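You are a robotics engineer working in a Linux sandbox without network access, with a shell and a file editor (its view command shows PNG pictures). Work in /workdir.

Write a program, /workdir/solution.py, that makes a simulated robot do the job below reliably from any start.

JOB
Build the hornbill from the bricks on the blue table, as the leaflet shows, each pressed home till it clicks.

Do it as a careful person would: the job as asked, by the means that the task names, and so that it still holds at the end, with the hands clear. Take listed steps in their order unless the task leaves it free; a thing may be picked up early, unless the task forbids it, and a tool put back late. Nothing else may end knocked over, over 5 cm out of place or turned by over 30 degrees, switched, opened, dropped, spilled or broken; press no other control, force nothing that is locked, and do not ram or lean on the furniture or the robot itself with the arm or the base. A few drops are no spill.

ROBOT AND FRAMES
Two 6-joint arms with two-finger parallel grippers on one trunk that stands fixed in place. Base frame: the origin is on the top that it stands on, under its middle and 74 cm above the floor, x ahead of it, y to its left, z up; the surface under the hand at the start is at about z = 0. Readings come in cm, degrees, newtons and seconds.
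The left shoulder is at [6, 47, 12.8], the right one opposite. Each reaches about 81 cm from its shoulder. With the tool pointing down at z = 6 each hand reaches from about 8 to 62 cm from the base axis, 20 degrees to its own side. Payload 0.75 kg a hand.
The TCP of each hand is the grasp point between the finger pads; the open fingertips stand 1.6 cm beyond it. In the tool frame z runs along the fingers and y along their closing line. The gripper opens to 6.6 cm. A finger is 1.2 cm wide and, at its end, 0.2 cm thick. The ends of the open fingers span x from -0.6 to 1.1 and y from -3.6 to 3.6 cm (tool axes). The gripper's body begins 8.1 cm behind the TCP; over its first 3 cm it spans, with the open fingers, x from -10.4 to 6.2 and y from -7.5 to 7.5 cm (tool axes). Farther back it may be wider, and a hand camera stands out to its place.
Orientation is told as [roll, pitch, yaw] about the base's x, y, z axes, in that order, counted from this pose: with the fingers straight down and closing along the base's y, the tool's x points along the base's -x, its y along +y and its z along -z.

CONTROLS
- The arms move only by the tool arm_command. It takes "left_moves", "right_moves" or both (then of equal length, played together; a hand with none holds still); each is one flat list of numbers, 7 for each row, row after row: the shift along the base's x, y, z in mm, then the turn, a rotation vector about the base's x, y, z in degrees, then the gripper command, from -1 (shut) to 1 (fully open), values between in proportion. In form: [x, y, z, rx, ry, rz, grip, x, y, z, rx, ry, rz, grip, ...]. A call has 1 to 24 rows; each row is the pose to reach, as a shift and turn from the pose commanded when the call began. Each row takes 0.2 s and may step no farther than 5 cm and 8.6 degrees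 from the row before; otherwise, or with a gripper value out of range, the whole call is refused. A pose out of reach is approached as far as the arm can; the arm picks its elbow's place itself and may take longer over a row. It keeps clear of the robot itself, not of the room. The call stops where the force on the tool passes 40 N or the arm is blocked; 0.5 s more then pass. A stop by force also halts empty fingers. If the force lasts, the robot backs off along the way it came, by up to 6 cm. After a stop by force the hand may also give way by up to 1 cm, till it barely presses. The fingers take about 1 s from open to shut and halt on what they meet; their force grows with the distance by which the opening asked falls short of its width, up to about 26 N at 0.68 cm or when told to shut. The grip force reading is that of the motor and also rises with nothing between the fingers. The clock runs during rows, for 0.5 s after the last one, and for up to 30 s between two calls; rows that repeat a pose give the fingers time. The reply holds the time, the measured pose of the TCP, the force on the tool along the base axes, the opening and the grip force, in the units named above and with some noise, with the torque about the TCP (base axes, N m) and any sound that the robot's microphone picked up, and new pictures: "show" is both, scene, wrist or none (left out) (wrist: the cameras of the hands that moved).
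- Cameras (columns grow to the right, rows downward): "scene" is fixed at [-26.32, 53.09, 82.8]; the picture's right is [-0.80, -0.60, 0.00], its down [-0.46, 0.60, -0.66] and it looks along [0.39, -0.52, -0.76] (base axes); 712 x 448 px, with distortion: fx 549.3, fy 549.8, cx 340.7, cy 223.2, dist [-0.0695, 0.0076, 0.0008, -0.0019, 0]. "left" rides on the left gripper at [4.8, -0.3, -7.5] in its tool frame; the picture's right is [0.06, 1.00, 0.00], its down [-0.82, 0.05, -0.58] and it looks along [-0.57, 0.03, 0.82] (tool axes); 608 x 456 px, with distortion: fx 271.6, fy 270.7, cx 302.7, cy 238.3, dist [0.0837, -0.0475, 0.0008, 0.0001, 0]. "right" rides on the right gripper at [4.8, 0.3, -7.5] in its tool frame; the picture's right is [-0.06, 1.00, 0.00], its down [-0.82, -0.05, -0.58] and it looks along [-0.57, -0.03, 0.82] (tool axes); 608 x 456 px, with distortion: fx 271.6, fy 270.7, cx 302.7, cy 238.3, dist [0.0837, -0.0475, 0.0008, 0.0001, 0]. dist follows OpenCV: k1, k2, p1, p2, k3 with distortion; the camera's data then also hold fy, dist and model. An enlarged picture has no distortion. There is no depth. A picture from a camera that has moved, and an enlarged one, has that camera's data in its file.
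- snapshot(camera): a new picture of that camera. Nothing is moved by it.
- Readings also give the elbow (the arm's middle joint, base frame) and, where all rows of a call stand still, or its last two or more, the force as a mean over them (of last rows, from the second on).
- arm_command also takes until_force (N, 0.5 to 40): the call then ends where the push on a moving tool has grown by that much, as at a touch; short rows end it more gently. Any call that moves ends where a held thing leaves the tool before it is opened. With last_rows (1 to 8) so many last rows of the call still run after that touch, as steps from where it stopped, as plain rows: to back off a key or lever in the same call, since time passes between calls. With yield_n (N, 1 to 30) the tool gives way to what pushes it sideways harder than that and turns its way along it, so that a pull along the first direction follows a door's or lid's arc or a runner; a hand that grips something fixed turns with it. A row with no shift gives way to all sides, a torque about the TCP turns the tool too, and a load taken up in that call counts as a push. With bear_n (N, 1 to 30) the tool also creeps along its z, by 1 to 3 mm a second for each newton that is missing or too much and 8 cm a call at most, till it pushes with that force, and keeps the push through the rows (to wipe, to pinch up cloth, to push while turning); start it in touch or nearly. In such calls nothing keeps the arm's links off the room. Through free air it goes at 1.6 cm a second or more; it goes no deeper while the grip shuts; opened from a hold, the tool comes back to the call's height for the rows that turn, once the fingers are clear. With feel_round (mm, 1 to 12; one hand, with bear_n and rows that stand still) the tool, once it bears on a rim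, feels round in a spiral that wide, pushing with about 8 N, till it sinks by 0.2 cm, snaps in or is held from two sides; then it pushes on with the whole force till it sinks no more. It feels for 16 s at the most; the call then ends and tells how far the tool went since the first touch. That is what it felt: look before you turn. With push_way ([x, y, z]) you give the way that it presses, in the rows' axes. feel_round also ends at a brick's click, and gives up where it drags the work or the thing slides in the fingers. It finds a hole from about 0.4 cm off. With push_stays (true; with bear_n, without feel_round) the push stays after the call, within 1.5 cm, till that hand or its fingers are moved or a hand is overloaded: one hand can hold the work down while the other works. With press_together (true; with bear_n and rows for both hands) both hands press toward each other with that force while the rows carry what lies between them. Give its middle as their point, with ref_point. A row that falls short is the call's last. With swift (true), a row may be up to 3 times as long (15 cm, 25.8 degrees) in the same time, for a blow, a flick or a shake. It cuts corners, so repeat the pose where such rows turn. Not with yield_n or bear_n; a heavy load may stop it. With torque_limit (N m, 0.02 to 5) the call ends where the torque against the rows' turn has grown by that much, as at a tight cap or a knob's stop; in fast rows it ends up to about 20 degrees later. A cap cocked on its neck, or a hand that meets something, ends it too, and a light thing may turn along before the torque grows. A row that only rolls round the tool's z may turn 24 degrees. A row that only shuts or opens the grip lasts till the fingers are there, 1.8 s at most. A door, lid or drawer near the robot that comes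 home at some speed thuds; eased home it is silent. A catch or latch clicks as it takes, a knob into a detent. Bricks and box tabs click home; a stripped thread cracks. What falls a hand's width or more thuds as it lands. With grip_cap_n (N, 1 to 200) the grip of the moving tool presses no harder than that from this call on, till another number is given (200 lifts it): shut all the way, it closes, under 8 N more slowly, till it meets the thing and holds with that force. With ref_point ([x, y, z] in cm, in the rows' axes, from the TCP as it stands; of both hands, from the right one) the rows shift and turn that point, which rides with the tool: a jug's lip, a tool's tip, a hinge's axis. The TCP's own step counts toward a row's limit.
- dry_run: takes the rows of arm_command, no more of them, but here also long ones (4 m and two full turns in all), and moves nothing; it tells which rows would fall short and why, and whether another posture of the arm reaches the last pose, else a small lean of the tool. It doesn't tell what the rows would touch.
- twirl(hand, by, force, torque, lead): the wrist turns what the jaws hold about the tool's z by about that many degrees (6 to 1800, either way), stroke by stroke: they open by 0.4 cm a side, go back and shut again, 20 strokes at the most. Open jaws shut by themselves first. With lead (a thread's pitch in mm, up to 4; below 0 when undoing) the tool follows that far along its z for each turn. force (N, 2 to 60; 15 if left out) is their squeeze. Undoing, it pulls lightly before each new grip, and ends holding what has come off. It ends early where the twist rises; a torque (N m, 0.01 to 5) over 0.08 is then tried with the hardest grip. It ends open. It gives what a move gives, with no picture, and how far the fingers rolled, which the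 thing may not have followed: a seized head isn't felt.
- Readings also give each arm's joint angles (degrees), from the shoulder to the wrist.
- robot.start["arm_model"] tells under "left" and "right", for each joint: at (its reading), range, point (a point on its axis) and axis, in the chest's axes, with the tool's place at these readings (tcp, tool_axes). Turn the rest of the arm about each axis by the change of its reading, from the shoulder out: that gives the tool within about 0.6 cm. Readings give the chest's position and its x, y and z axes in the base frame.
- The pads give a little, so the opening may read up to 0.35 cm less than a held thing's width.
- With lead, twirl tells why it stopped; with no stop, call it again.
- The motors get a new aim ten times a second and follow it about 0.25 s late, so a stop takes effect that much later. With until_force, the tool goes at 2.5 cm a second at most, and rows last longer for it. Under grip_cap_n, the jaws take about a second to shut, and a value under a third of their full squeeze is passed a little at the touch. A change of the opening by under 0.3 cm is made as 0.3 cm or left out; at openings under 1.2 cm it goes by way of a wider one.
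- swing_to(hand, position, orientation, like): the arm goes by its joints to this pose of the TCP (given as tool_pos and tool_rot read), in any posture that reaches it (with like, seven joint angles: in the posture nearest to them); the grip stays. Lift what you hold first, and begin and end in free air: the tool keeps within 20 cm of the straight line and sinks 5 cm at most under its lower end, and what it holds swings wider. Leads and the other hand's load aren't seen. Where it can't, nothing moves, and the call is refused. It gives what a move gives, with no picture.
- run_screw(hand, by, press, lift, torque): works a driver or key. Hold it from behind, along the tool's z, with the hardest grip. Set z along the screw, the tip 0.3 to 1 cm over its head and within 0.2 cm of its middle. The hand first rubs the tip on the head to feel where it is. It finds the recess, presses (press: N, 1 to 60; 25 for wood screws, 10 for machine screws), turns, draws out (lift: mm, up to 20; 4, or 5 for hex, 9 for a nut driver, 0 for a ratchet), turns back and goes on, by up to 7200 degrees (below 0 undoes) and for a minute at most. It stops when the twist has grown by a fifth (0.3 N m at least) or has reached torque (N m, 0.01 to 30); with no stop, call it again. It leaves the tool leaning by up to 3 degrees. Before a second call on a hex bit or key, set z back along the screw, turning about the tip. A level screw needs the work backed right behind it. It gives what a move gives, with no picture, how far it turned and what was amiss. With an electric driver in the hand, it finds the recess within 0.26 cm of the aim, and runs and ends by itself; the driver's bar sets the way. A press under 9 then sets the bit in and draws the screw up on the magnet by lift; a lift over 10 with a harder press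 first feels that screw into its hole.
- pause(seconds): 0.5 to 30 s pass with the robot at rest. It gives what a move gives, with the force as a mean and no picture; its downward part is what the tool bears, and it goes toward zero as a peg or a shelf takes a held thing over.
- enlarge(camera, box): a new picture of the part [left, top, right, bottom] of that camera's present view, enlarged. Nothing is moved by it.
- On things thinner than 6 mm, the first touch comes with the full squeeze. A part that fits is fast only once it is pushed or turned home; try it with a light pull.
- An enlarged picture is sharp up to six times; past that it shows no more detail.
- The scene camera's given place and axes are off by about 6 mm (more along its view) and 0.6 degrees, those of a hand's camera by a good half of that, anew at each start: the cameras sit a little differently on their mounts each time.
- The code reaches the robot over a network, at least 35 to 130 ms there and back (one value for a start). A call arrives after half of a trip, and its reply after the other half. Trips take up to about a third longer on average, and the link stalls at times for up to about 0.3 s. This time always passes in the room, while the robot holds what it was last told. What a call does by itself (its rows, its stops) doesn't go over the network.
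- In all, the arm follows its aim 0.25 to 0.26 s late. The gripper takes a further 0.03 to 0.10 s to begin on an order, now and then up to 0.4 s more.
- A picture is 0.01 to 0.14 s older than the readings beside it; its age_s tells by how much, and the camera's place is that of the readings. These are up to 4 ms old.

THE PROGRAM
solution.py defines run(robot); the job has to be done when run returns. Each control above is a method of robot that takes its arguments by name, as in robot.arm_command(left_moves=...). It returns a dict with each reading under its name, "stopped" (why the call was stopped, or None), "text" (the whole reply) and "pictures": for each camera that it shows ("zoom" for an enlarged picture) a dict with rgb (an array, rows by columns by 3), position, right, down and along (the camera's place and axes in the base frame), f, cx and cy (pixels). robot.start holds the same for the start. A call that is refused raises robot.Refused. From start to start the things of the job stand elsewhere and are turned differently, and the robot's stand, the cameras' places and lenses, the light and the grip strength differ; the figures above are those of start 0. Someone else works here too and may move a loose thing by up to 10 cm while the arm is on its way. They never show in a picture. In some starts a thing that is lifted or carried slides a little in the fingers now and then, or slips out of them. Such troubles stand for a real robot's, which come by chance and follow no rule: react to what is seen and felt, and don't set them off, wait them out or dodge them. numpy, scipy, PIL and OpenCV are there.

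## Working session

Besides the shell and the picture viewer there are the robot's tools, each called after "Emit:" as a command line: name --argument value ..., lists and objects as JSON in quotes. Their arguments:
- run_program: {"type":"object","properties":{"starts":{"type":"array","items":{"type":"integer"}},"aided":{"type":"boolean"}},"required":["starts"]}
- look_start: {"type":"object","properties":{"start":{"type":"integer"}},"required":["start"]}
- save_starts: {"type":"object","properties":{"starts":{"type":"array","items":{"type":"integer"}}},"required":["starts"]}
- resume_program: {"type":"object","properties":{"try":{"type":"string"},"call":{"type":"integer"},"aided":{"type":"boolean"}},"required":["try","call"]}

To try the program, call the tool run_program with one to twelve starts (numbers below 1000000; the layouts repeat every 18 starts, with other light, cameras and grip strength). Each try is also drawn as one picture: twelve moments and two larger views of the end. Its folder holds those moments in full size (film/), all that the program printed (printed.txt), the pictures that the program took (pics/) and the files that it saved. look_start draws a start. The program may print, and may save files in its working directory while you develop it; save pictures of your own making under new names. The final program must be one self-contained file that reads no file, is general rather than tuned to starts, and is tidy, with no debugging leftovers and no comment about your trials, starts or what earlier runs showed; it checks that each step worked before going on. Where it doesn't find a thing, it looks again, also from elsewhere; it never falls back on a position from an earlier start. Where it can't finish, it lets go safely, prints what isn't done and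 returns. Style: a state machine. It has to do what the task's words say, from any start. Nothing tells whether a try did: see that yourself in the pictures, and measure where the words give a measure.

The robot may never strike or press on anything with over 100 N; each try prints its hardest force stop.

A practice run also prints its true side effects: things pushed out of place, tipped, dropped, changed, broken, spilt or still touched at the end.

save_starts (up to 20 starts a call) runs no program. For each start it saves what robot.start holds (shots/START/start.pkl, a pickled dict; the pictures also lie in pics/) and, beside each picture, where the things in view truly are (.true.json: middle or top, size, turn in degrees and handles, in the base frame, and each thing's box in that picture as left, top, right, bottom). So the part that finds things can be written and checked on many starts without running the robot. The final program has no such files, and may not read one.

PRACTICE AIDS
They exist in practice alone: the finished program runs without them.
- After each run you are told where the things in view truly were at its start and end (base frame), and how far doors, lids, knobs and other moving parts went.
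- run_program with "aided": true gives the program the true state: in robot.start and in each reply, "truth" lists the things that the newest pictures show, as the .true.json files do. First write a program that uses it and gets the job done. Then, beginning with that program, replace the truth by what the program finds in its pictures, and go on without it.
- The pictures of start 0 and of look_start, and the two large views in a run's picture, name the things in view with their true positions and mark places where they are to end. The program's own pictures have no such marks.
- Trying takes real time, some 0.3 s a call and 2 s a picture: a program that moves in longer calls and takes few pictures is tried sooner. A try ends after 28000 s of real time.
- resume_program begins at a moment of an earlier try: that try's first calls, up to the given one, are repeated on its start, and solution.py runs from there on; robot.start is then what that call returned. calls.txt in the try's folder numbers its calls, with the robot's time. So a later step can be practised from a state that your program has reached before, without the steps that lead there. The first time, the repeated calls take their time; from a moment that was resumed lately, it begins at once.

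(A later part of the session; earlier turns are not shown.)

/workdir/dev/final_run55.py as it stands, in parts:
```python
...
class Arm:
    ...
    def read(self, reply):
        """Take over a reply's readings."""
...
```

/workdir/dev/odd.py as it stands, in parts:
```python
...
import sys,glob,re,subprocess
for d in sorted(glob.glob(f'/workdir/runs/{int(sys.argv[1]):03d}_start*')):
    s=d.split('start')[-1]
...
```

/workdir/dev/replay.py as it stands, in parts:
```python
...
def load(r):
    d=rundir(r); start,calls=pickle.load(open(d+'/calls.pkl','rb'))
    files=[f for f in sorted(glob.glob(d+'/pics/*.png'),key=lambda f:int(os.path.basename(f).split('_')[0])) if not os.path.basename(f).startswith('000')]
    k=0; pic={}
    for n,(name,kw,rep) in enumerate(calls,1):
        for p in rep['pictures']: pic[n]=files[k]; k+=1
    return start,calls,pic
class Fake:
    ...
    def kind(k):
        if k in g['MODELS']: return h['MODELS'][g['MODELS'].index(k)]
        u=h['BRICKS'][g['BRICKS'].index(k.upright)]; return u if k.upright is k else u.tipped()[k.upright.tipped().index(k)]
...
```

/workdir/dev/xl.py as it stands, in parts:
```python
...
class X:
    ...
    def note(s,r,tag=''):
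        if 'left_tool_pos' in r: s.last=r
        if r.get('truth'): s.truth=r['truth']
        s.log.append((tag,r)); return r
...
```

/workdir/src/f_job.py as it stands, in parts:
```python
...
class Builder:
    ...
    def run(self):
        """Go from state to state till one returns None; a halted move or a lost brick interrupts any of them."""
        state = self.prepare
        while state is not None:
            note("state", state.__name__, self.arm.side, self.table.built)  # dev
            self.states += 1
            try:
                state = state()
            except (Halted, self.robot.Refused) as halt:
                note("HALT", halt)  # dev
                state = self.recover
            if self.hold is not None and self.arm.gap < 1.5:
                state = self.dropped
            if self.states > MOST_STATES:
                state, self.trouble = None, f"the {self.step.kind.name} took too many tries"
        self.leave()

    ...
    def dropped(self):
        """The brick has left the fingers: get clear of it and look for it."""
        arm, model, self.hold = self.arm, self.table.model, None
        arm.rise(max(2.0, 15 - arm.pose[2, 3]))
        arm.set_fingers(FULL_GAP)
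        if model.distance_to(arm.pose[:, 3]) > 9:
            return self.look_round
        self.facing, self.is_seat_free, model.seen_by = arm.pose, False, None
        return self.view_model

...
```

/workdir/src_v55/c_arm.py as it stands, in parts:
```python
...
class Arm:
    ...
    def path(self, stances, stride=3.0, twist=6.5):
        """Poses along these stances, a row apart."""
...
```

View /workdir/runs/055_start249/film.png

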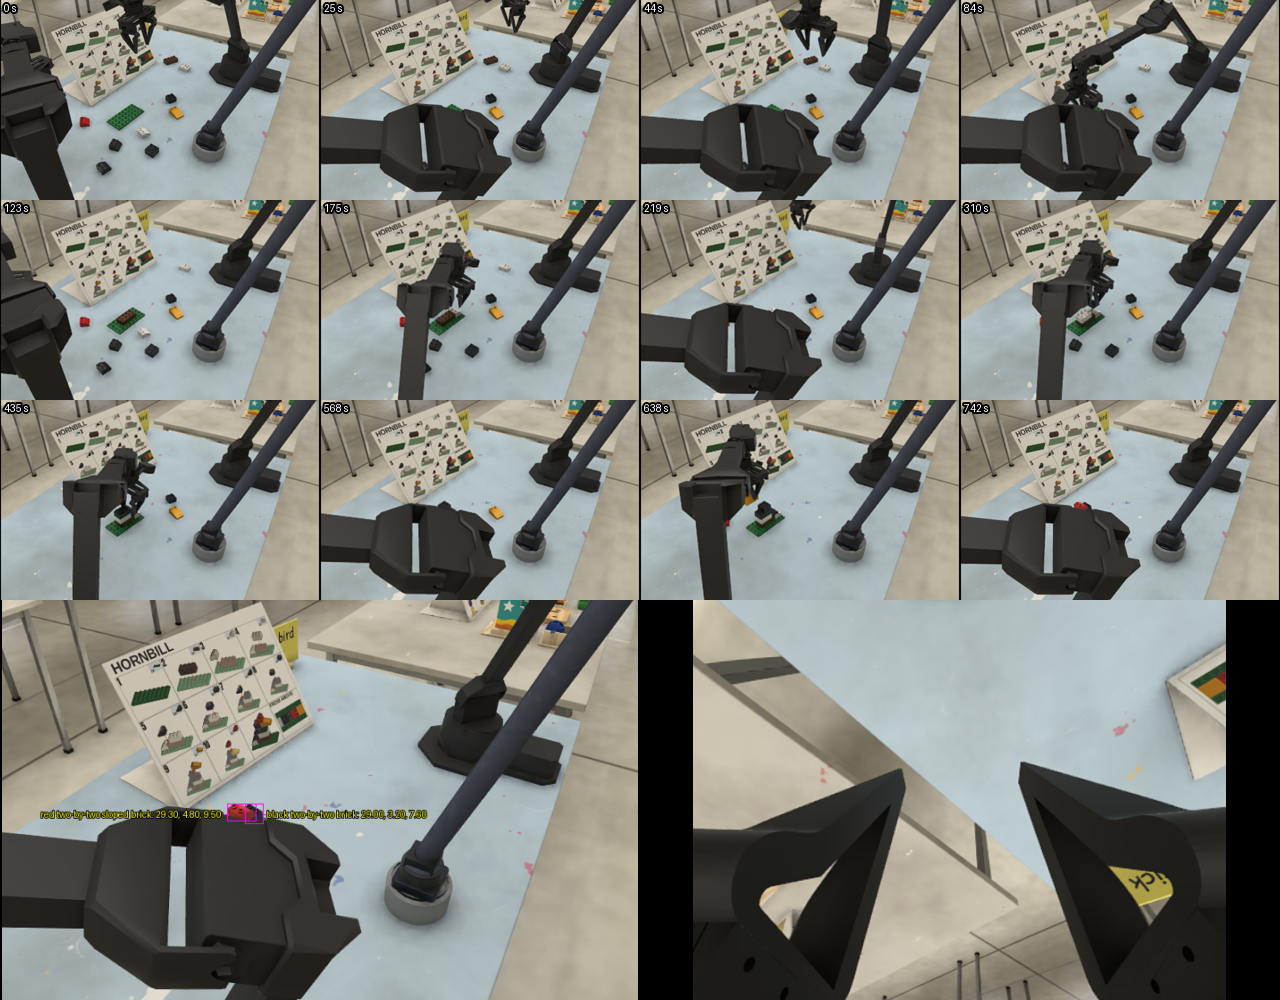

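```bash
cd /workdir && ls runs/055_start249 runs/055_start249/film | head -40; for d in runs/055_start*; do echo $d $(cat $d/printed.txt | tr '\n' ' ') $(grep -ci "thud\|left the\|slip" $d/calls.txt); done; head -3 runs/055_start249/calls.txt; cmp solution.py runs/055_start249/solution.py && echo same
```

```text
runs/055_start249:
calls.txt
film
film.png
pics
printed.txt
solution.py

runs/055_start249/film:
00_0s.png
01_25s.png
02_44s.png
03_84s.png
04_123s.png
05_175s.png
06_219s.png
07_310s.png
08_435s.png
09_568s.png
10_638s.png
11_742s.png
runs/055_start242 The hornbill is built. 0
runs/055_start243 The hornbill is built. 0
runs/055_start244 The hornbill is built. 0
runs/055_start245 The hornbill is built. 0
runs/055_start246 The hornbill is built. 0
runs/055_start247 The hornbill is built. 0
runs/055_start248 The hornbill is built. 0
runs/055_start249 The hornbill is built. 0
runs/055_start250 The hornbill is built. 0
runs/055_start251 The hornbill is built. 0
runs/055_start252 The hornbill is built. 0
runs/055_start253 The hornbill is built. 0
1 4.2 s arm_command
2 9.0 s arm_command
3 11.4 s arm_command
same
```

```bash
cd /workdir && cat > dev/lastpics.py <<'EOF'
"""lastpics.py RUN OUT: the last picture of each try"""
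import sys,glob,os,cv2,numpy as np
ims=[]
for d in sorted(glob.glob(f'/workdir/runs/{int(sys.argv[1]):03d}_start*')):
    fs=sorted(glob.glob(d+'/pics/*.png'),key=lambda f:int(os.path.basename(f).split('_')[0]))
    im=cv2.resize(cv2.imread(fs[-1]),(400,300),interpolation=cv2.INTER_AREA)
    cv2.putText(im,d.split('start')[-1],(4,18),0,0.6,(0,0,255),2,cv2.LINE_AA); ims.append(im)
while len(ims)%4: ims.append(np.zeros_like(ims[0]))
cv2.imwrite(sys.argv[2],np.vstack([np.hstack(ims[i:i+4]) for i in range(0,len(ims),4)]))
EOF
python dev/lastpics.py 55 v/last55.png
```

```text
(no output)
```

View /workdir/v/last55.png

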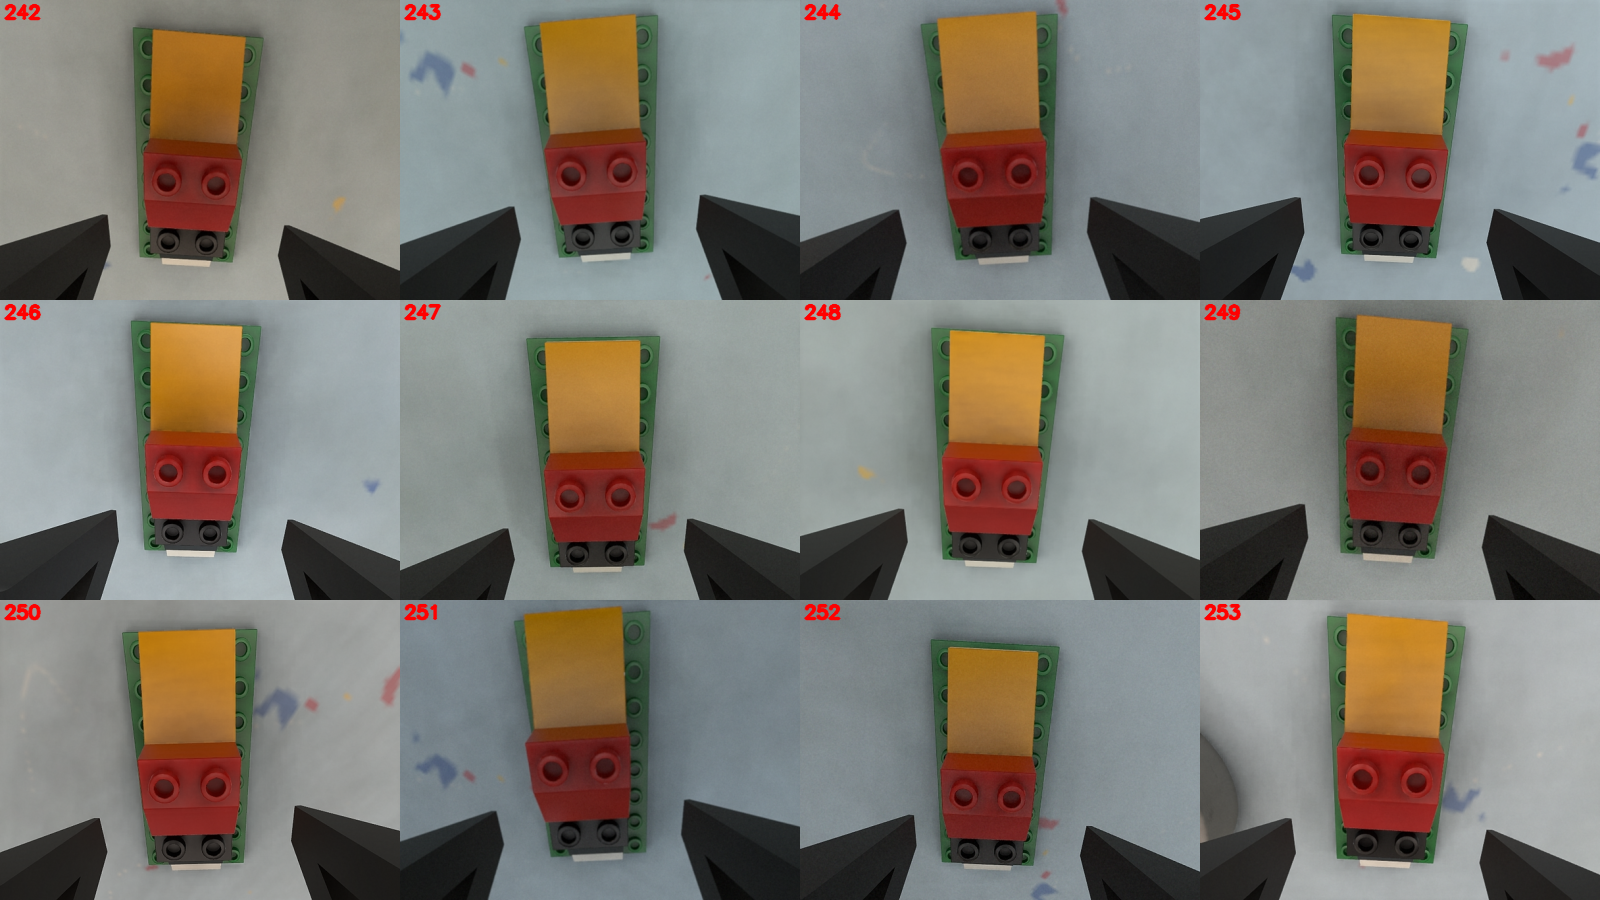

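```bash
cd /workdir && python - <<'EOF'
p='src/f_job.py'; s=open(p).read()
def sub(a,b):
    global s
    assert s.count(a)==1,a
    s=s.replace(a,b)
sub("""                note("HALT", halt)  # dev
""","""                note("HALT", halt)  # dev
                print("A move ended early:", halt)
""")
sub("""            if self.hold is not None and self.arm.gap < 1.5:
                state = self.dropped
""","""            if self.hold is not None and self.arm.gap < 1.5:
                print(f"The {self.brick.kind.name} has slipped out of the fingers.")
                state = self.dropped
""")
sub('''        """The brick has left the fingers: get clear of it and look for it."""
''','''        """The brick has left the fingers: get clear of it and look for it."""
        print(f"Looking for the {self.brick.kind.name}.")
''')
open(p,'w').write(s)
EOF
grep -n "self.brick = \|self.brick, self.grip = \|return self.dropped\|return self.view_model\|return self.view_seat\|self.view_seat$\|return self.tamp\|return self.inspect\|return self.release" src/f_job.py
./build.sh final && python dev/lint.py && cp -r src src_v56 && cp solution.py dev/final_run56.py && diff dev/final_run55.py solution.py
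```

```text
50:        self.brick, self.grip = None, None     # the brick in question, and where to grip it
419:                self.brick, self.grip = brick, grip
476:                return self.view_model
480:            self.brick = doubtful[0]
521:            return self.choose if self.is_seat_free else self.view_seat
535:            return self.tamp
663:            return self.release
676:            return self.release
691:        return self.inspect
703:            return self.dropped
705:            return self.tamp
707:            return self.dropped
729:        return self.inspect
740:        return self.view_model
753:            return self.release
757:            return self.dropped
2003 solution.py
long lines []
no docstring: []
[]
1303a1304
>                 print("A move ended early:", halt)
1305a1307
>                 print(f"The {self.brick.kind.name} has slipped out of the fingers.")
1940a1943
>         print(f"Looking for the {self.brick.kind.name}.")
```

Emit:
run_program --starts '[254,255,256,257,258,259,260,261,262,263,264,265]'

```text
start 254: the program ran to its end; ended at 646 s after 421 calls; force stops 0; side effects: none; picture: runs/056_start254/film.png
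truly, at the start (base frame, cm): green base plate middle [16.0, 3.5, 0.5], turned -17.0 degrees; brown two-by-four brick middle [36.9, -30.4, 1.2], turned 65.0 degrees; white two-by-two sloped brick middle [28.5, 4.2, 1.2], turned 105.0 degrees; white two-by-three brick middle [4.4, -11.1, 1.2], turned 144.0 degrees; black two-by-two sloped brick middle [27.3, 18.8, 1.2], turned 77.0 degrees; black two-by-two brick middle [33.1, 13.9, 1.2], turned -66.0 degrees; black two-by-two sloped brick middle [27.4, -4.6, 1.2], turned 38.0 degrees; black two-by-two brick middle [34.5, -10.5, 1.2], turned -108.0 degrees; yellow two-by-three sloped brick middle [18.7, -21.2, 1.2], turned 89.0 degrees; red two-by-two sloped brick middle [9.3, 19.7, 1.2], turned 140.0 degrees; leaflet middle [53.6, -14.6, 13.3], turned -91.0 degrees
truly, at the end (base frame, cm): green base plate middle [15.9, 2.8, 0.5], turned -17.0 degrees; brown two-by-four brick middle [15.9, 2.8, 1.8], turned -17.0 degrees; white two-by-two sloped brick middle [20.5, 1.4, 1.8], turned -16.0 degrees; white two-by-three brick middle [15.2, 3.0, 3.7], turned -16.0 degrees; black two-by-two sloped brick middle [17.5, 2.3, 5.7], turned -16.0 degrees; black two-by-two brick middle [15.9, 2.7, 7.6], turned -106.0 degrees; black two-by-two sloped brick middle [19.0, 1.8, 3.7], turned -17.0 degrees; black two-by-two brick middle [14.4, 3.2, 5.7], turned -16.0 degrees; yellow two-by-three sloped brick middle [12.1, 3.9, 7.6], turned 164.0 degrees; red two-by-two sloped brick middle [14.4, 3.2, 9.5], turned -16.0 degrees
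The hornbill is built.

start 255: the program ran to its end; ended at 859 s after 588 calls; force stops 0; side effects: none; picture: runs/056_start255/film.png
truly, at the start (base frame, cm): green base plate middle [19.3, 4.5, 0.5], turned 37.0 degrees; brown two-by-four brick middle [14.0, -22.7, 1.2], turned -155.0 degrees; white two-by-two sloped brick middle [8.4, -6.8, 1.2], turned -141.0 degrees; white two-by-three brick middle [24.7, -7.7, 1.2], turned 99.0 degrees; black two-by-two sloped brick middle [4.9, 34.1, 1.2], turned 54.0 degrees; black two-by-two brick middle [7.1, 9.4, 1.2], turned 59.0 degrees; black two-by-two sloped brick middle [34.1, 16.4, 1.2], turned -147.0 degrees; black two-by-two brick middle [3.5, -27.0, 1.2], turned 142.0 degrees; yellow two-by-three sloped brick middle [18.6, -32.3, 1.2], turned 48.0 degrees; red two-by-two sloped brick middle [-1.8, 11.7, 1.2], turned 72.0 degrees; leaflet middle [45.8, -10.6, 13.3], turned -86.0 degrees
truly, at the end (base frame, cm): green base plate middle [18.1, 4.1, 0.5], turned 37.0 degrees; brown two-by-four brick middle [18.1, 4.1, 1.8], turned -143.0 degrees; white two-by-two sloped brick middle [14.3, 1.2, 1.8], turned -143.0 degrees; white two-by-three brick middle [18.8, 4.6, 3.7], turned 37.0 degrees; black two-by-two sloped brick middle [16.9, 3.1, 5.7], turned -143.0 degrees; black two-by-two brick middle [18.1, 4.1, 7.6], turned -143.0 degrees; black two-by-two sloped brick middle [15.6, 2.2, 3.7], turned -143.0 degrees; black two-by-two brick middle [19.4, 5.0, 5.7], turned 127.0 degrees; yellow two-by-three sloped brick middle [21.3, 6.5, 7.6], turned 37.0 degrees; red two-by-two sloped brick middle [19.4, 5.1, 9.5], turned -143.0 degrees
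The hornbill is built.

start 256: the program ran to its end; ended at 724 s after 518 calls; force stops 0; side effects: none; picture: runs/056_start256/film.png
truly, at the start (base frame, cm): green base plate middle [22.9, -11.5, 0.5], turned -110.0 degrees; brown two-by-four brick middle [33.6, -15.6, 1.2], turned 72.0 degrees; white two-by-two sloped brick middle [29.8, 1.0, 1.2], turned -139.0 degrees; white two-by-three brick middle [27.7, -40.0, 1.2], turned 31.0 degrees; black two-by-two sloped brick middle [19.0, 11.2, 1.2], turned 5.0 degrees; black two-by-two brick middle [22.1, 2.0, 1.2], turned 145.0 degrees; black two-by-two sloped brick middle [30.4, 12.0, 1.2], turned -51.0 degrees; black two-by-two brick middle [21.6, -33.0, 1.2], turned -25.0 degrees; yellow two-by-three sloped brick middle [5.1, -11.1, 1.2], turned 15.0 degrees; red two-by-two sloped brick middle [8.0, 26.3, 1.2], turned 12.0 degrees; leaflet middle [50.2, -4.7, 13.3], turned -90.0 degrees
truly, at the end (base frame, cm): green base plate middle [21.1, -14.3, 0.5], turned -108.0 degrees; brown two-by-four brick middle [21.1, -14.3, 1.8], turned 73.0 degrees; white two-by-two sloped brick middle [19.6, -18.9, 1.8], turned -108.0 degrees; white two-by-three brick middle [21.3, -13.6, 3.7], turned 73.0 degrees; black two-by-two sloped brick middle [20.1, -17.4, 3.7], turned -108.0 degrees; black two-by-two brick middle [21.6, -12.8, 5.7], turned 163.0 degrees; black two-by-two sloped brick middle [20.6, -15.8, 5.7], turned -107.0 degrees; black two-by-two brick middle [21.1, -14.3, 7.6], turned -17.0 degrees; yellow two-by-three sloped brick middle [22.3, -10.5, 7.6], turned 73.0 degrees; red two-by-two sloped brick middle [21.6, -12.8, 9.5], turned -107.0 degrees
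The hornbill is built.

start 257: the program ran to its end; ended at 821 s after 554 calls; force stops 0; side effects: none; picture: runs/056_start257/film.png
truly, at the start (base frame, cm): green base plate middle [21.8, 6.4, 0.5], turned -114.0 degrees; brown two-by-four brick middle [14.9, -12.9, 1.2], turned 94.0 degrees; white two-by-two sloped brick middle [22.7, 27.1, 1.2], turned -150.0 degrees; white two-by-three brick middle [22.9, -12.0, 1.2], turned 101.0 degrees; black two-by-two sloped brick middle [19.2, 36.3, 1.2], turned -96.0 degrees; black two-by-two brick middle [9.9, 19.3, 1.2], turned 33.0 degrees; black two-by-two sloped brick middle [34.1, 22.0, 1.2], turned -171.0 degrees; black two-by-two brick middle [-0.7, -10.0, 1.2], turned -118.0 degrees; yellow two-by-three sloped brick middle [33.6, -26.0, 1.2], turned -117.0 degrees; red two-by-two sloped brick middle [9.5, 24.9, 1.2], turned 96.0 degrees; leaflet middle [53.6, 2.6, 13.3], turned -86.0 degrees
truly, at the end (base frame, cm): green base plate middle [20.6, 11.1, 0.5], turned -117.0 degrees; white two-by-two sloped brick middle [18.4, 6.8, 1.8], turned -117.0 degrees; black two-by-two sloped brick middle [19.8, 9.7, 5.7], turned -117.0 degrees; black two-by-two sloped brick middle [19.1, 8.2, 3.7], turned -117.0 degrees; black two-by-two brick middle [20.6, 11.1, 7.6], turned 63.0 degrees; yellow two-by-three sloped brick middle [22.4, 14.6, 7.6], turned 63.0 degrees; red two-by-two sloped brick middle [21.3, 12.5, 9.5], turned -117.0 degrees
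The hornbill is built.

start 258: the program ran to its end; ended at 687 s after 461 calls; force stops 0; side effects: none; picture: runs/056_start258/film.png
truly, at the start (base frame, cm): green base plate middle [29.8, -4.7, 0.5], turned -10.0 degrees; brown two-by-four brick middle [22.2, -36.5, 1.2], turned 127.0 degrees; white two-by-two sloped brick middle [34.4, -16.2, 1.2], turned 95.0 degrees; white two-by-three brick middle [26.3, -21.0, 1.2], turned -166.0 degrees; black two-by-two sloped brick middle [27.8, 26.4, 1.2], turned 126.0 degrees; black two-by-two brick middle [24.4, 7.9, 1.2], turned -43.0 degrees; black two-by-two sloped brick middle [15.6, -6.8, 1.2], turned 20.0 degrees; black two-by-two brick middle [17.9, 2.3, 1.2], turned 107.0 degrees; yellow two-by-three sloped brick middle [13.7, -26.9, 1.2], turned -11.0 degrees; red two-by-two sloped brick middle [8.6, -10.8, 1.2], turned -117.0 degrees; leaflet middle [53.6, -11.5, 13.3], turned -99.0 degrees
truly, at the end (base frame, cm): green base plate middle [28.3, -7.2, 0.5], turned -7.0 degrees; white two-by-two sloped brick middle [33.0, -7.8, 1.8], turned -7.0 degrees; white two-by-three brick middle [27.5, -7.1, 3.7], turned -7.0 degrees; black two-by-two sloped brick middle [29.8, -7.4, 5.7], turned -7.0 degrees; black two-by-two brick middle [28.2, -7.2, 7.6], turned 173.0 degrees; black two-by-two sloped brick middle [31.4, -7.6, 3.7], turned -7.0 degrees; yellow two-by-three sloped brick middle [24.3, -6.7, 7.6], turned 173.0 degrees; red two-by-two sloped brick middle [26.7, -7.0, 9.5], turned -7.0 degrees
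The hornbill is built.

start 259: the program ran to its end; ended at 846 s after 543 calls; force stops 0; side effects: none; picture: runs/056_start259/film.png
truly, at the start (base frame, cm): green base plate middle [17.3, -11.1, 0.5], turned -125.0 degrees; brown two-by-four brick middle [34.5, -17.2, 1.2], turned -148.0 degrees; white two-by-two sloped brick middle [39.4, 5.8, 1.2], turned 105.0 degrees; white two-by-three brick middle [29.3, -5.6, 1.2], turned 16.0 degrees; black two-by-two sloped brick middle [35.4, 29.0, 1.2], turned -127.0 degrees; black two-by-two brick middle [35.7, 11.3, 1.2], turned 169.0 degrees; black two-by-two sloped brick middle [17.9, 2.7, 1.2], turned 85.0 degrees; black two-by-two brick middle [34.7, -26.0, 1.2], turned 156.0 degrees; yellow two-by-three sloped brick middle [3.1, -19.7, 1.2], turned 138.0 degrees; red two-by-two sloped brick middle [32.8, 16.8, 1.2], turned 159.0 degrees; leaflet middle [61.9, 5.3, 13.3], turned -88.0 degrees
truly, at the end (base frame, cm): green base plate middle [17.1, -13.0, 0.5], turned -125.0 degrees; brown two-by-four brick middle [17.1, -13.0, 1.8], turned -125.0 degrees; white two-by-two sloped brick middle [14.4, -16.9, 1.8], turned -125.0 degrees; white two-by-three brick middle [17.6, -12.3, 3.7], turned 55.0 degrees; black two-by-two sloped brick middle [16.2, -14.3, 5.7], turned -125.0 degrees; black two-by-two brick middle [17.1, -13.0, 7.6], turned -35.0 degrees; black two-by-two sloped brick middle [15.3, -15.6, 3.7], turned -125.0 degrees; black two-by-two brick middle [18.0, -11.7, 5.7], turned 145.0 degrees; yellow two-by-three sloped brick middle [19.4, -9.7, 7.6], turned 55.0 degrees; red two-by-two sloped brick middle [18.0, -11.6, 9.5], turned -125.0 degrees
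The hornbill is built.

start 260: the program ran to its end; ended at 861 s after 549 calls; force stops 0; side effects: none; picture: runs/056_start260/film.png
truly, at the start (base frame, cm): green base plate middle [26.1, 9.5, 0.5], turned -88.0 degrees; brown two-by-four brick middle [24.6, -31.7, 1.2], turned -32.0 degrees; white two-by-two sloped brick middle [21.9, 26.1, 1.2], turned -47.0 degrees; white two-by-three brick middle [12.4, -0.4, 1.2], turned -135.0 degrees; black two-by-two sloped brick middle [21.0, -9.9, 1.2], turned 126.0 degrees; black two-by-two brick middle [33.2, 19.6, 1.2], turned 144.0 degrees; black two-by-two sloped brick middle [35.2, 31.8, 1.2], turned -102.0 degrees; black two-by-two brick middle [36.7, -32.9, 1.2], turned 104.0 degrees; yellow two-by-three sloped brick middle [26.4, -23.0, 1.2], turned -98.0 degrees; red two-by-two sloped brick middle [14.2, 14.3, 1.2], turned 3.0 degrees; leaflet middle [58.9, 2.0, 13.3], turned -78.0 degrees
truly, at the end (base frame, cm): green base plate middle [23.9, 13.0, 0.5], turned -92.0 degrees; brown two-by-four brick middle [23.9, 13.0, 1.8], turned -92.0 degrees; white two-by-two sloped brick middle [23.7, 8.2, 1.8], turned -92.0 degrees; white two-by-three brick middle [23.9, 13.8, 3.7], turned -92.0 degrees; black two-by-two sloped brick middle [23.8, 11.4, 5.7], turned -92.0 degrees; black two-by-two brick middle [24.0, 14.6, 5.7], turned 178.0 degrees; black two-by-two sloped brick middle [23.8, 9.8, 3.7], turned -92.0 degrees; black two-by-two brick middle [23.9, 13.0, 7.6], turned -2.0 degrees; yellow two-by-three sloped brick middle [24.1, 17.0, 7.6], turned 87.0 degrees; red two-by-two sloped brick middle [23.9, 14.6, 9.5], turned -93.0 degrees
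The hornbill is built.

start 261: the program ran to its end; ended at 776 s after 509 calls; force stops 0; side effects: none; picture: runs/056_start261/film.png
truly, at the start (base frame, cm): green base plate middle [39.3, -6.1, 0.5], turned 123.0 degrees; brown two-by-four brick middle [23.3, -19.8, 1.2], turned 108.0 degrees; white two-by-two sloped brick middle [17.4, -0.4, 1.2], turned -141.0 degrees; white two-by-three brick middle [40.1, -23.0, 1.2], turned 174.0 degrees; black two-by-two sloped brick middle [19.1, 8.4, 1.2], turned -75.0 degrees; black two-by-two brick middle [26.2, 12.7, 1.2], turned 8.0 degrees; black two-by-two sloped brick middle [27.2, -3.1, 1.2], turned -95.0 degrees; black two-by-two brick middle [18.3, -29.1, 1.2], turned -126.0 degrees; yellow two-by-three sloped brick middle [28.8, 2.4, 1.2], turned 178.0 degrees; red two-by-two sloped brick middle [32.6, 25.1, 1.2], turned 73.0 degrees; leaflet middle [62.2, 6.5, 13.3], turned -92.0 degrees
truly, at the end (base frame, cm): green base plate middle [36.6, -9.2, 0.5], turned 127.0 degrees; brown two-by-four brick middle [36.6, -9.2, 1.8], turned 127.0 degrees; white two-by-two sloped brick middle [39.6, -13.0, 1.8], turned -53.0 degrees; white two-by-three brick middle [36.2, -8.6, 3.7], turned 127.0 degrees; black two-by-two sloped brick middle [37.6, -10.5, 5.7], turned -53.0 degrees; black two-by-two brick middle [36.6, -9.2, 7.6], turned -53.0 degrees; black two-by-two sloped brick middle [38.6, -11.7, 3.7], turned -53.0 degrees; yellow two-by-three sloped brick middle [34.2, -6.0, 7.6], turned 128.0 degrees; red two-by-two sloped brick middle [35.7, -7.9, 9.5], turned -52.0 degrees
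The hornbill is built.

start 262: the program ran to its end; ended at 885 s after 594 calls; force stops 0; side effects: none; picture: runs/056_start262/film.png
truly, at the start (base frame, cm): green base plate middle [19.1, -8.2, 0.5], turned 20.0 degrees; brown two-by-four brick middle [19.5, -29.4, 1.2], turned 45.0 degrees; white two-by-two sloped brick middle [29.1, 2.8, 1.2], turned -97.0 degrees; white two-by-three brick middle [38.6, 0.1, 1.2], turned -76.0 degrees; black two-by-two sloped brick middle [32.3, 24.2, 1.2], turned 45.0 degrees; black two-by-two brick middle [24.4, 43.4, 1.2], turned -76.0 degrees; black two-by-two sloped brick middle [29.7, 9.1, 1.2], turned 31.0 degrees; black two-by-two brick middle [21.6, 15.0, 1.2], turned -44.0 degrees; yellow two-by-three sloped brick middle [16.6, 1.7, 1.2], turned -174.0 degrees; red two-by-two sloped brick middle [24.5, 27.6, 1.2], turned -41.0 degrees; leaflet middle [58.0, 10.0, 13.3], turned -85.0 degrees
truly, at the end (base frame, cm): green base plate middle [18.2, -11.6, 0.5], turned 22.0 degrees; brown two-by-four brick middle [18.2, -11.6, 1.8], turned 22.0 degrees; white two-by-two sloped brick middle [13.8, -13.4, 1.8], turned -158.0 degrees; white two-by-three brick middle [19.0, -11.3, 3.7], turned -158.0 degrees; black two-by-two sloped brick middle [16.7, -12.2, 5.7], turned -158.0 degrees; black two-by-two brick middle [18.2, -11.6, 7.6], turned 22.0 degrees; black two-by-two sloped brick middle [15.3, -12.8, 3.7], turned -158.0 degrees; black two-by-two brick middle [19.7, -11.0, 5.7], turned -68.0 degrees; yellow two-by-three sloped brick middle [21.9, -10.1, 7.6], turned 22.0 degrees; red two-by-two sloped brick middle [19.7, -11.0, 9.5], turned -158.0 degrees
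The hornbill is built.

start 263: the program ran to its end; ended at 817 s after 583 calls; force stops 0; side effects: none; picture: runs/056_start263/film.png
truly, at the start (base frame, cm): green base plate middle [27.4, 9.2, 0.5], turned 6.0 degrees; brown two-by-four brick middle [18.4, -21.5, 1.2], turned -105.0 degrees; white two-by-two sloped brick middle [30.6, 22.3, 1.2], turned 41.0 degrees; white two-by-three brick middle [45.7, -25.6, 1.2], turned -27.0 degrees; black two-by-two sloped brick middle [30.3, 45.2, 1.2], turned -80.0 degrees; black two-by-two brick middle [5.6, 12.9, 1.2], turned -15.0 degrees; black two-by-two sloped brick middle [30.4, -0.8, 1.2], turned -6.0 degrees; black two-by-two brick middle [18.5, -13.5, 1.2], turned -151.0 degrees; yellow two-by-three sloped brick middle [33.8, -19.4, 1.2], turned -56.0 degrees; red two-by-two sloped brick middle [17.2, 31.3, 1.2], turned -44.0 degrees; leaflet middle [53.9, 0.4, 13.3], turned -86.0 degrees
truly, at the end (base frame, cm): green base plate middle [26.2, 12.1, 0.5], turned 5.0 degrees; brown two-by-four brick middle [26.2, 12.1, 1.8], turned -175.0 degrees; white two-by-two sloped brick middle [21.4, 11.7, 1.8], turned -175.0 degrees; white two-by-three brick middle [27.0, 12.2, 3.7], turned 5.0 degrees; black two-by-two sloped brick middle [23.0, 11.8, 3.7], turned -175.0 degrees; black two-by-two brick middle [27.8, 12.2, 5.7], turned -175.0 degrees; black two-by-two sloped brick middle [24.6, 12.0, 5.7], turned -175.0 degrees; black two-by-two brick middle [26.2, 12.1, 7.6], turned 5.0 degrees; yellow two-by-three sloped brick middle [30.2, 12.4, 7.6], turned 4.0 degrees; red two-by-two sloped brick middle [27.8, 12.2, 9.5], turned -176.0 degrees
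The hornbill is built.

start 264: the program ran to its end; ended at 1015 s after 719 calls; force stops 0; side effects: none; picture: runs/056_start264/film.png
truly, at the start (base frame, cm): green base plate middle [16.5, 20.6, 0.5], turned -78.0 degrees; brown two-by-four brick middle [34.1, -29.0, 1.2], turned -100.0 degrees; white two-by-two sloped brick middle [36.0, -1.6, 1.2], turned -97.0 degrees; white two-by-three brick middle [8.1, -14.1, 1.2], turned 55.0 degrees; black two-by-two sloped brick middle [32.4, 26.2, 1.2], turned -109.0 degrees; black two-by-two brick middle [14.7, 4.5, 1.2], turned 164.0 degrees; black two-by-two sloped brick middle [21.7, 1.8, 1.2], turned 17.0 degrees; black two-by-two brick middle [11.9, -34.8, 1.2], turned 7.0 degrees; yellow two-by-three sloped brick middle [23.2, -28.0, 1.2], turned 35.0 degrees; red two-by-two sloped brick middle [15.8, -11.6, 1.2], turned -149.0 degrees; leaflet middle [52.2, -13.0, 13.3], turned -91.0 degrees
truly, at the end (base frame, cm): green base plate middle [14.9, 23.5, 0.5], turned -80.0 degrees; brown two-by-four brick middle [14.9, 23.5, 1.8], turned -80.0 degrees; white two-by-two sloped brick middle [15.8, 18.7, 1.8], turned -80.0 degrees; white two-by-three brick middle [14.8, 24.2, 3.7], turned -80.0 degrees; black two-by-two sloped brick middle [15.5, 20.3, 3.7], turned -80.0 degrees; black two-by-two brick middle [14.7, 25.0, 5.7], turned -80.0 degrees; black two-by-two sloped brick middle [15.2, 21.9, 5.7], turned -80.0 degrees; black two-by-two brick middle [14.9, 23.4, 7.6], turned -170.0 degrees; yellow two-by-three sloped brick middle [14.3, 27.4, 7.6], turned 100.0 degrees; red two-by-two sloped brick middle [14.7, 25.0, 9.5], turned -80.0 degrees
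The hornbill is built.

start 265: the program ran to its end; ended at 827 s after 539 calls; force stops 0; side effects: none; picture: runs/056_start265/film.png
truly, at the start (base frame, cm): green base plate middle [31.7, -4.4, 0.5], turned 176.0 degrees; brown two-by-four brick middle [15.1, -26.3, 1.2], turned 121.0 degrees; white two-by-two sloped brick middle [14.4, 13.9, 1.2], turned 9.0 degrees; white two-by-three brick middle [18.4, -8.8, 1.2], turned -90.0 degrees; black two-by-two sloped brick middle [19.9, 0.2, 1.2], turned 161.0 degrees; black two-by-two brick middle [24.2, 9.7, 1.2], turned -2.0 degrees; black two-by-two sloped brick middle [14.9, 22.7, 1.2], turned -6.0 degrees; black two-by-two brick middle [26.5, -21.4, 1.2], turned 174.0 degrees; yellow two-by-three sloped brick middle [9.3, -13.8, 1.2], turned -24.0 degrees; red two-by-two sloped brick middle [11.4, 4.3, 1.2], turned -26.0 degrees; leaflet middle [57.1, -17.4, 13.3], turned -92.0 degrees
truly, at the end (base frame, cm): green base plate middle [32.1, -7.1, 0.5], turned 180.0 degrees; brown two-by-four brick middle [32.1, -7.1, 1.8], turned 0.0 degrees; white two-by-two sloped brick middle [27.3, -7.0, 1.8], turned 179.0 degrees; white two-by-three brick middle [32.9, -7.1, 3.7], turned 180.0 degrees; black two-by-two sloped brick middle [28.9, -7.0, 3.7], turned 180.0 degrees; black two-by-two brick middle [32.1, -7.0, 7.6], turned 180.0 degrees; black two-by-two sloped brick middle [30.5, -7.0, 5.7], turned 180.0 degrees; black two-by-two brick middle [33.7, -7.1, 5.7], turned 90.0 degrees; yellow two-by-three sloped brick middle [36.1, -7.1, 7.6], turned 0.0 degrees; red two-by-two sloped brick middle [33.7, -7.0, 9.5], turned 180.0 degrees
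The hornbill is built.
```

```bash
cd /workdir; for d in runs/056_start*; do echo $d: $(cat $d/printed.txt | tr '\n' '|'); done; cmp solution.py runs/056_start265/solution.py && echo "solution.py = the one tried"; python dev/lastpics.py 56 v/last56.png; grep -nE "# dev|note\(|open\(|truth" solution.py | head
```

```text
runs/056_start254: The hornbill is built.|
runs/056_start255: The hornbill is built.|
runs/056_start256: The hornbill is built.|
runs/056_start257: The hornbill is built.|
runs/056_start258: The hornbill is built.|
runs/056_start259: The hornbill is built.|
runs/056_start260: The hornbill is built.|
runs/056_start261: The hornbill is built.|
runs/056_start262: The hornbill is built.|
runs/056_start263: The hornbill is built.|
runs/056_start264: The hornbill is built.|
runs/056_start265: The hornbill is built.|
solution.py = the one tried
```

View /workdir/v/last56.png

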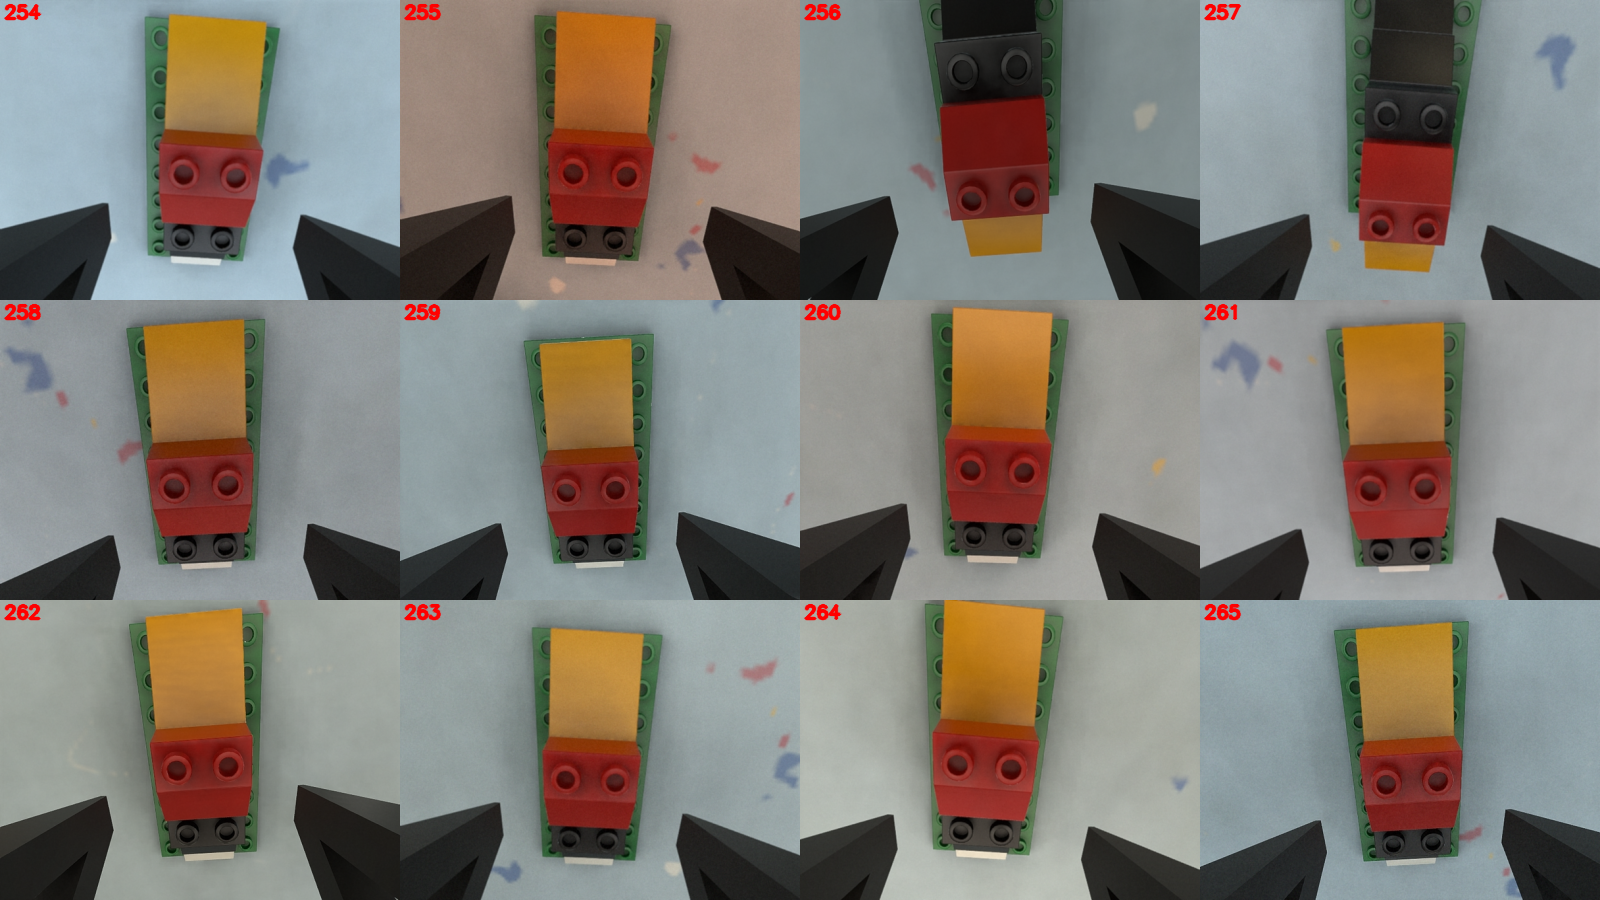

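View /workdir/runs/056_start264/film.png

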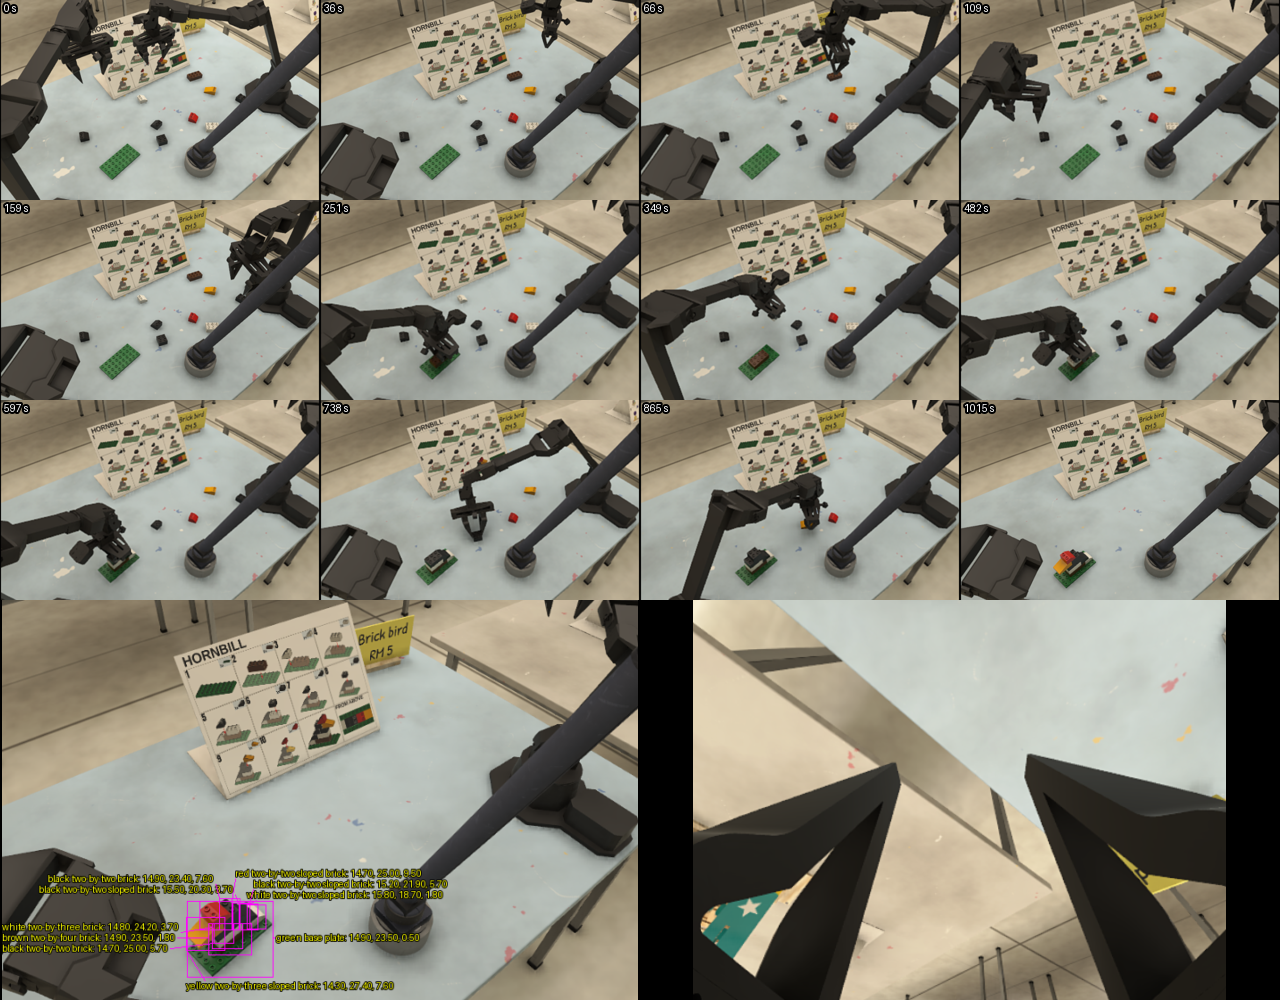

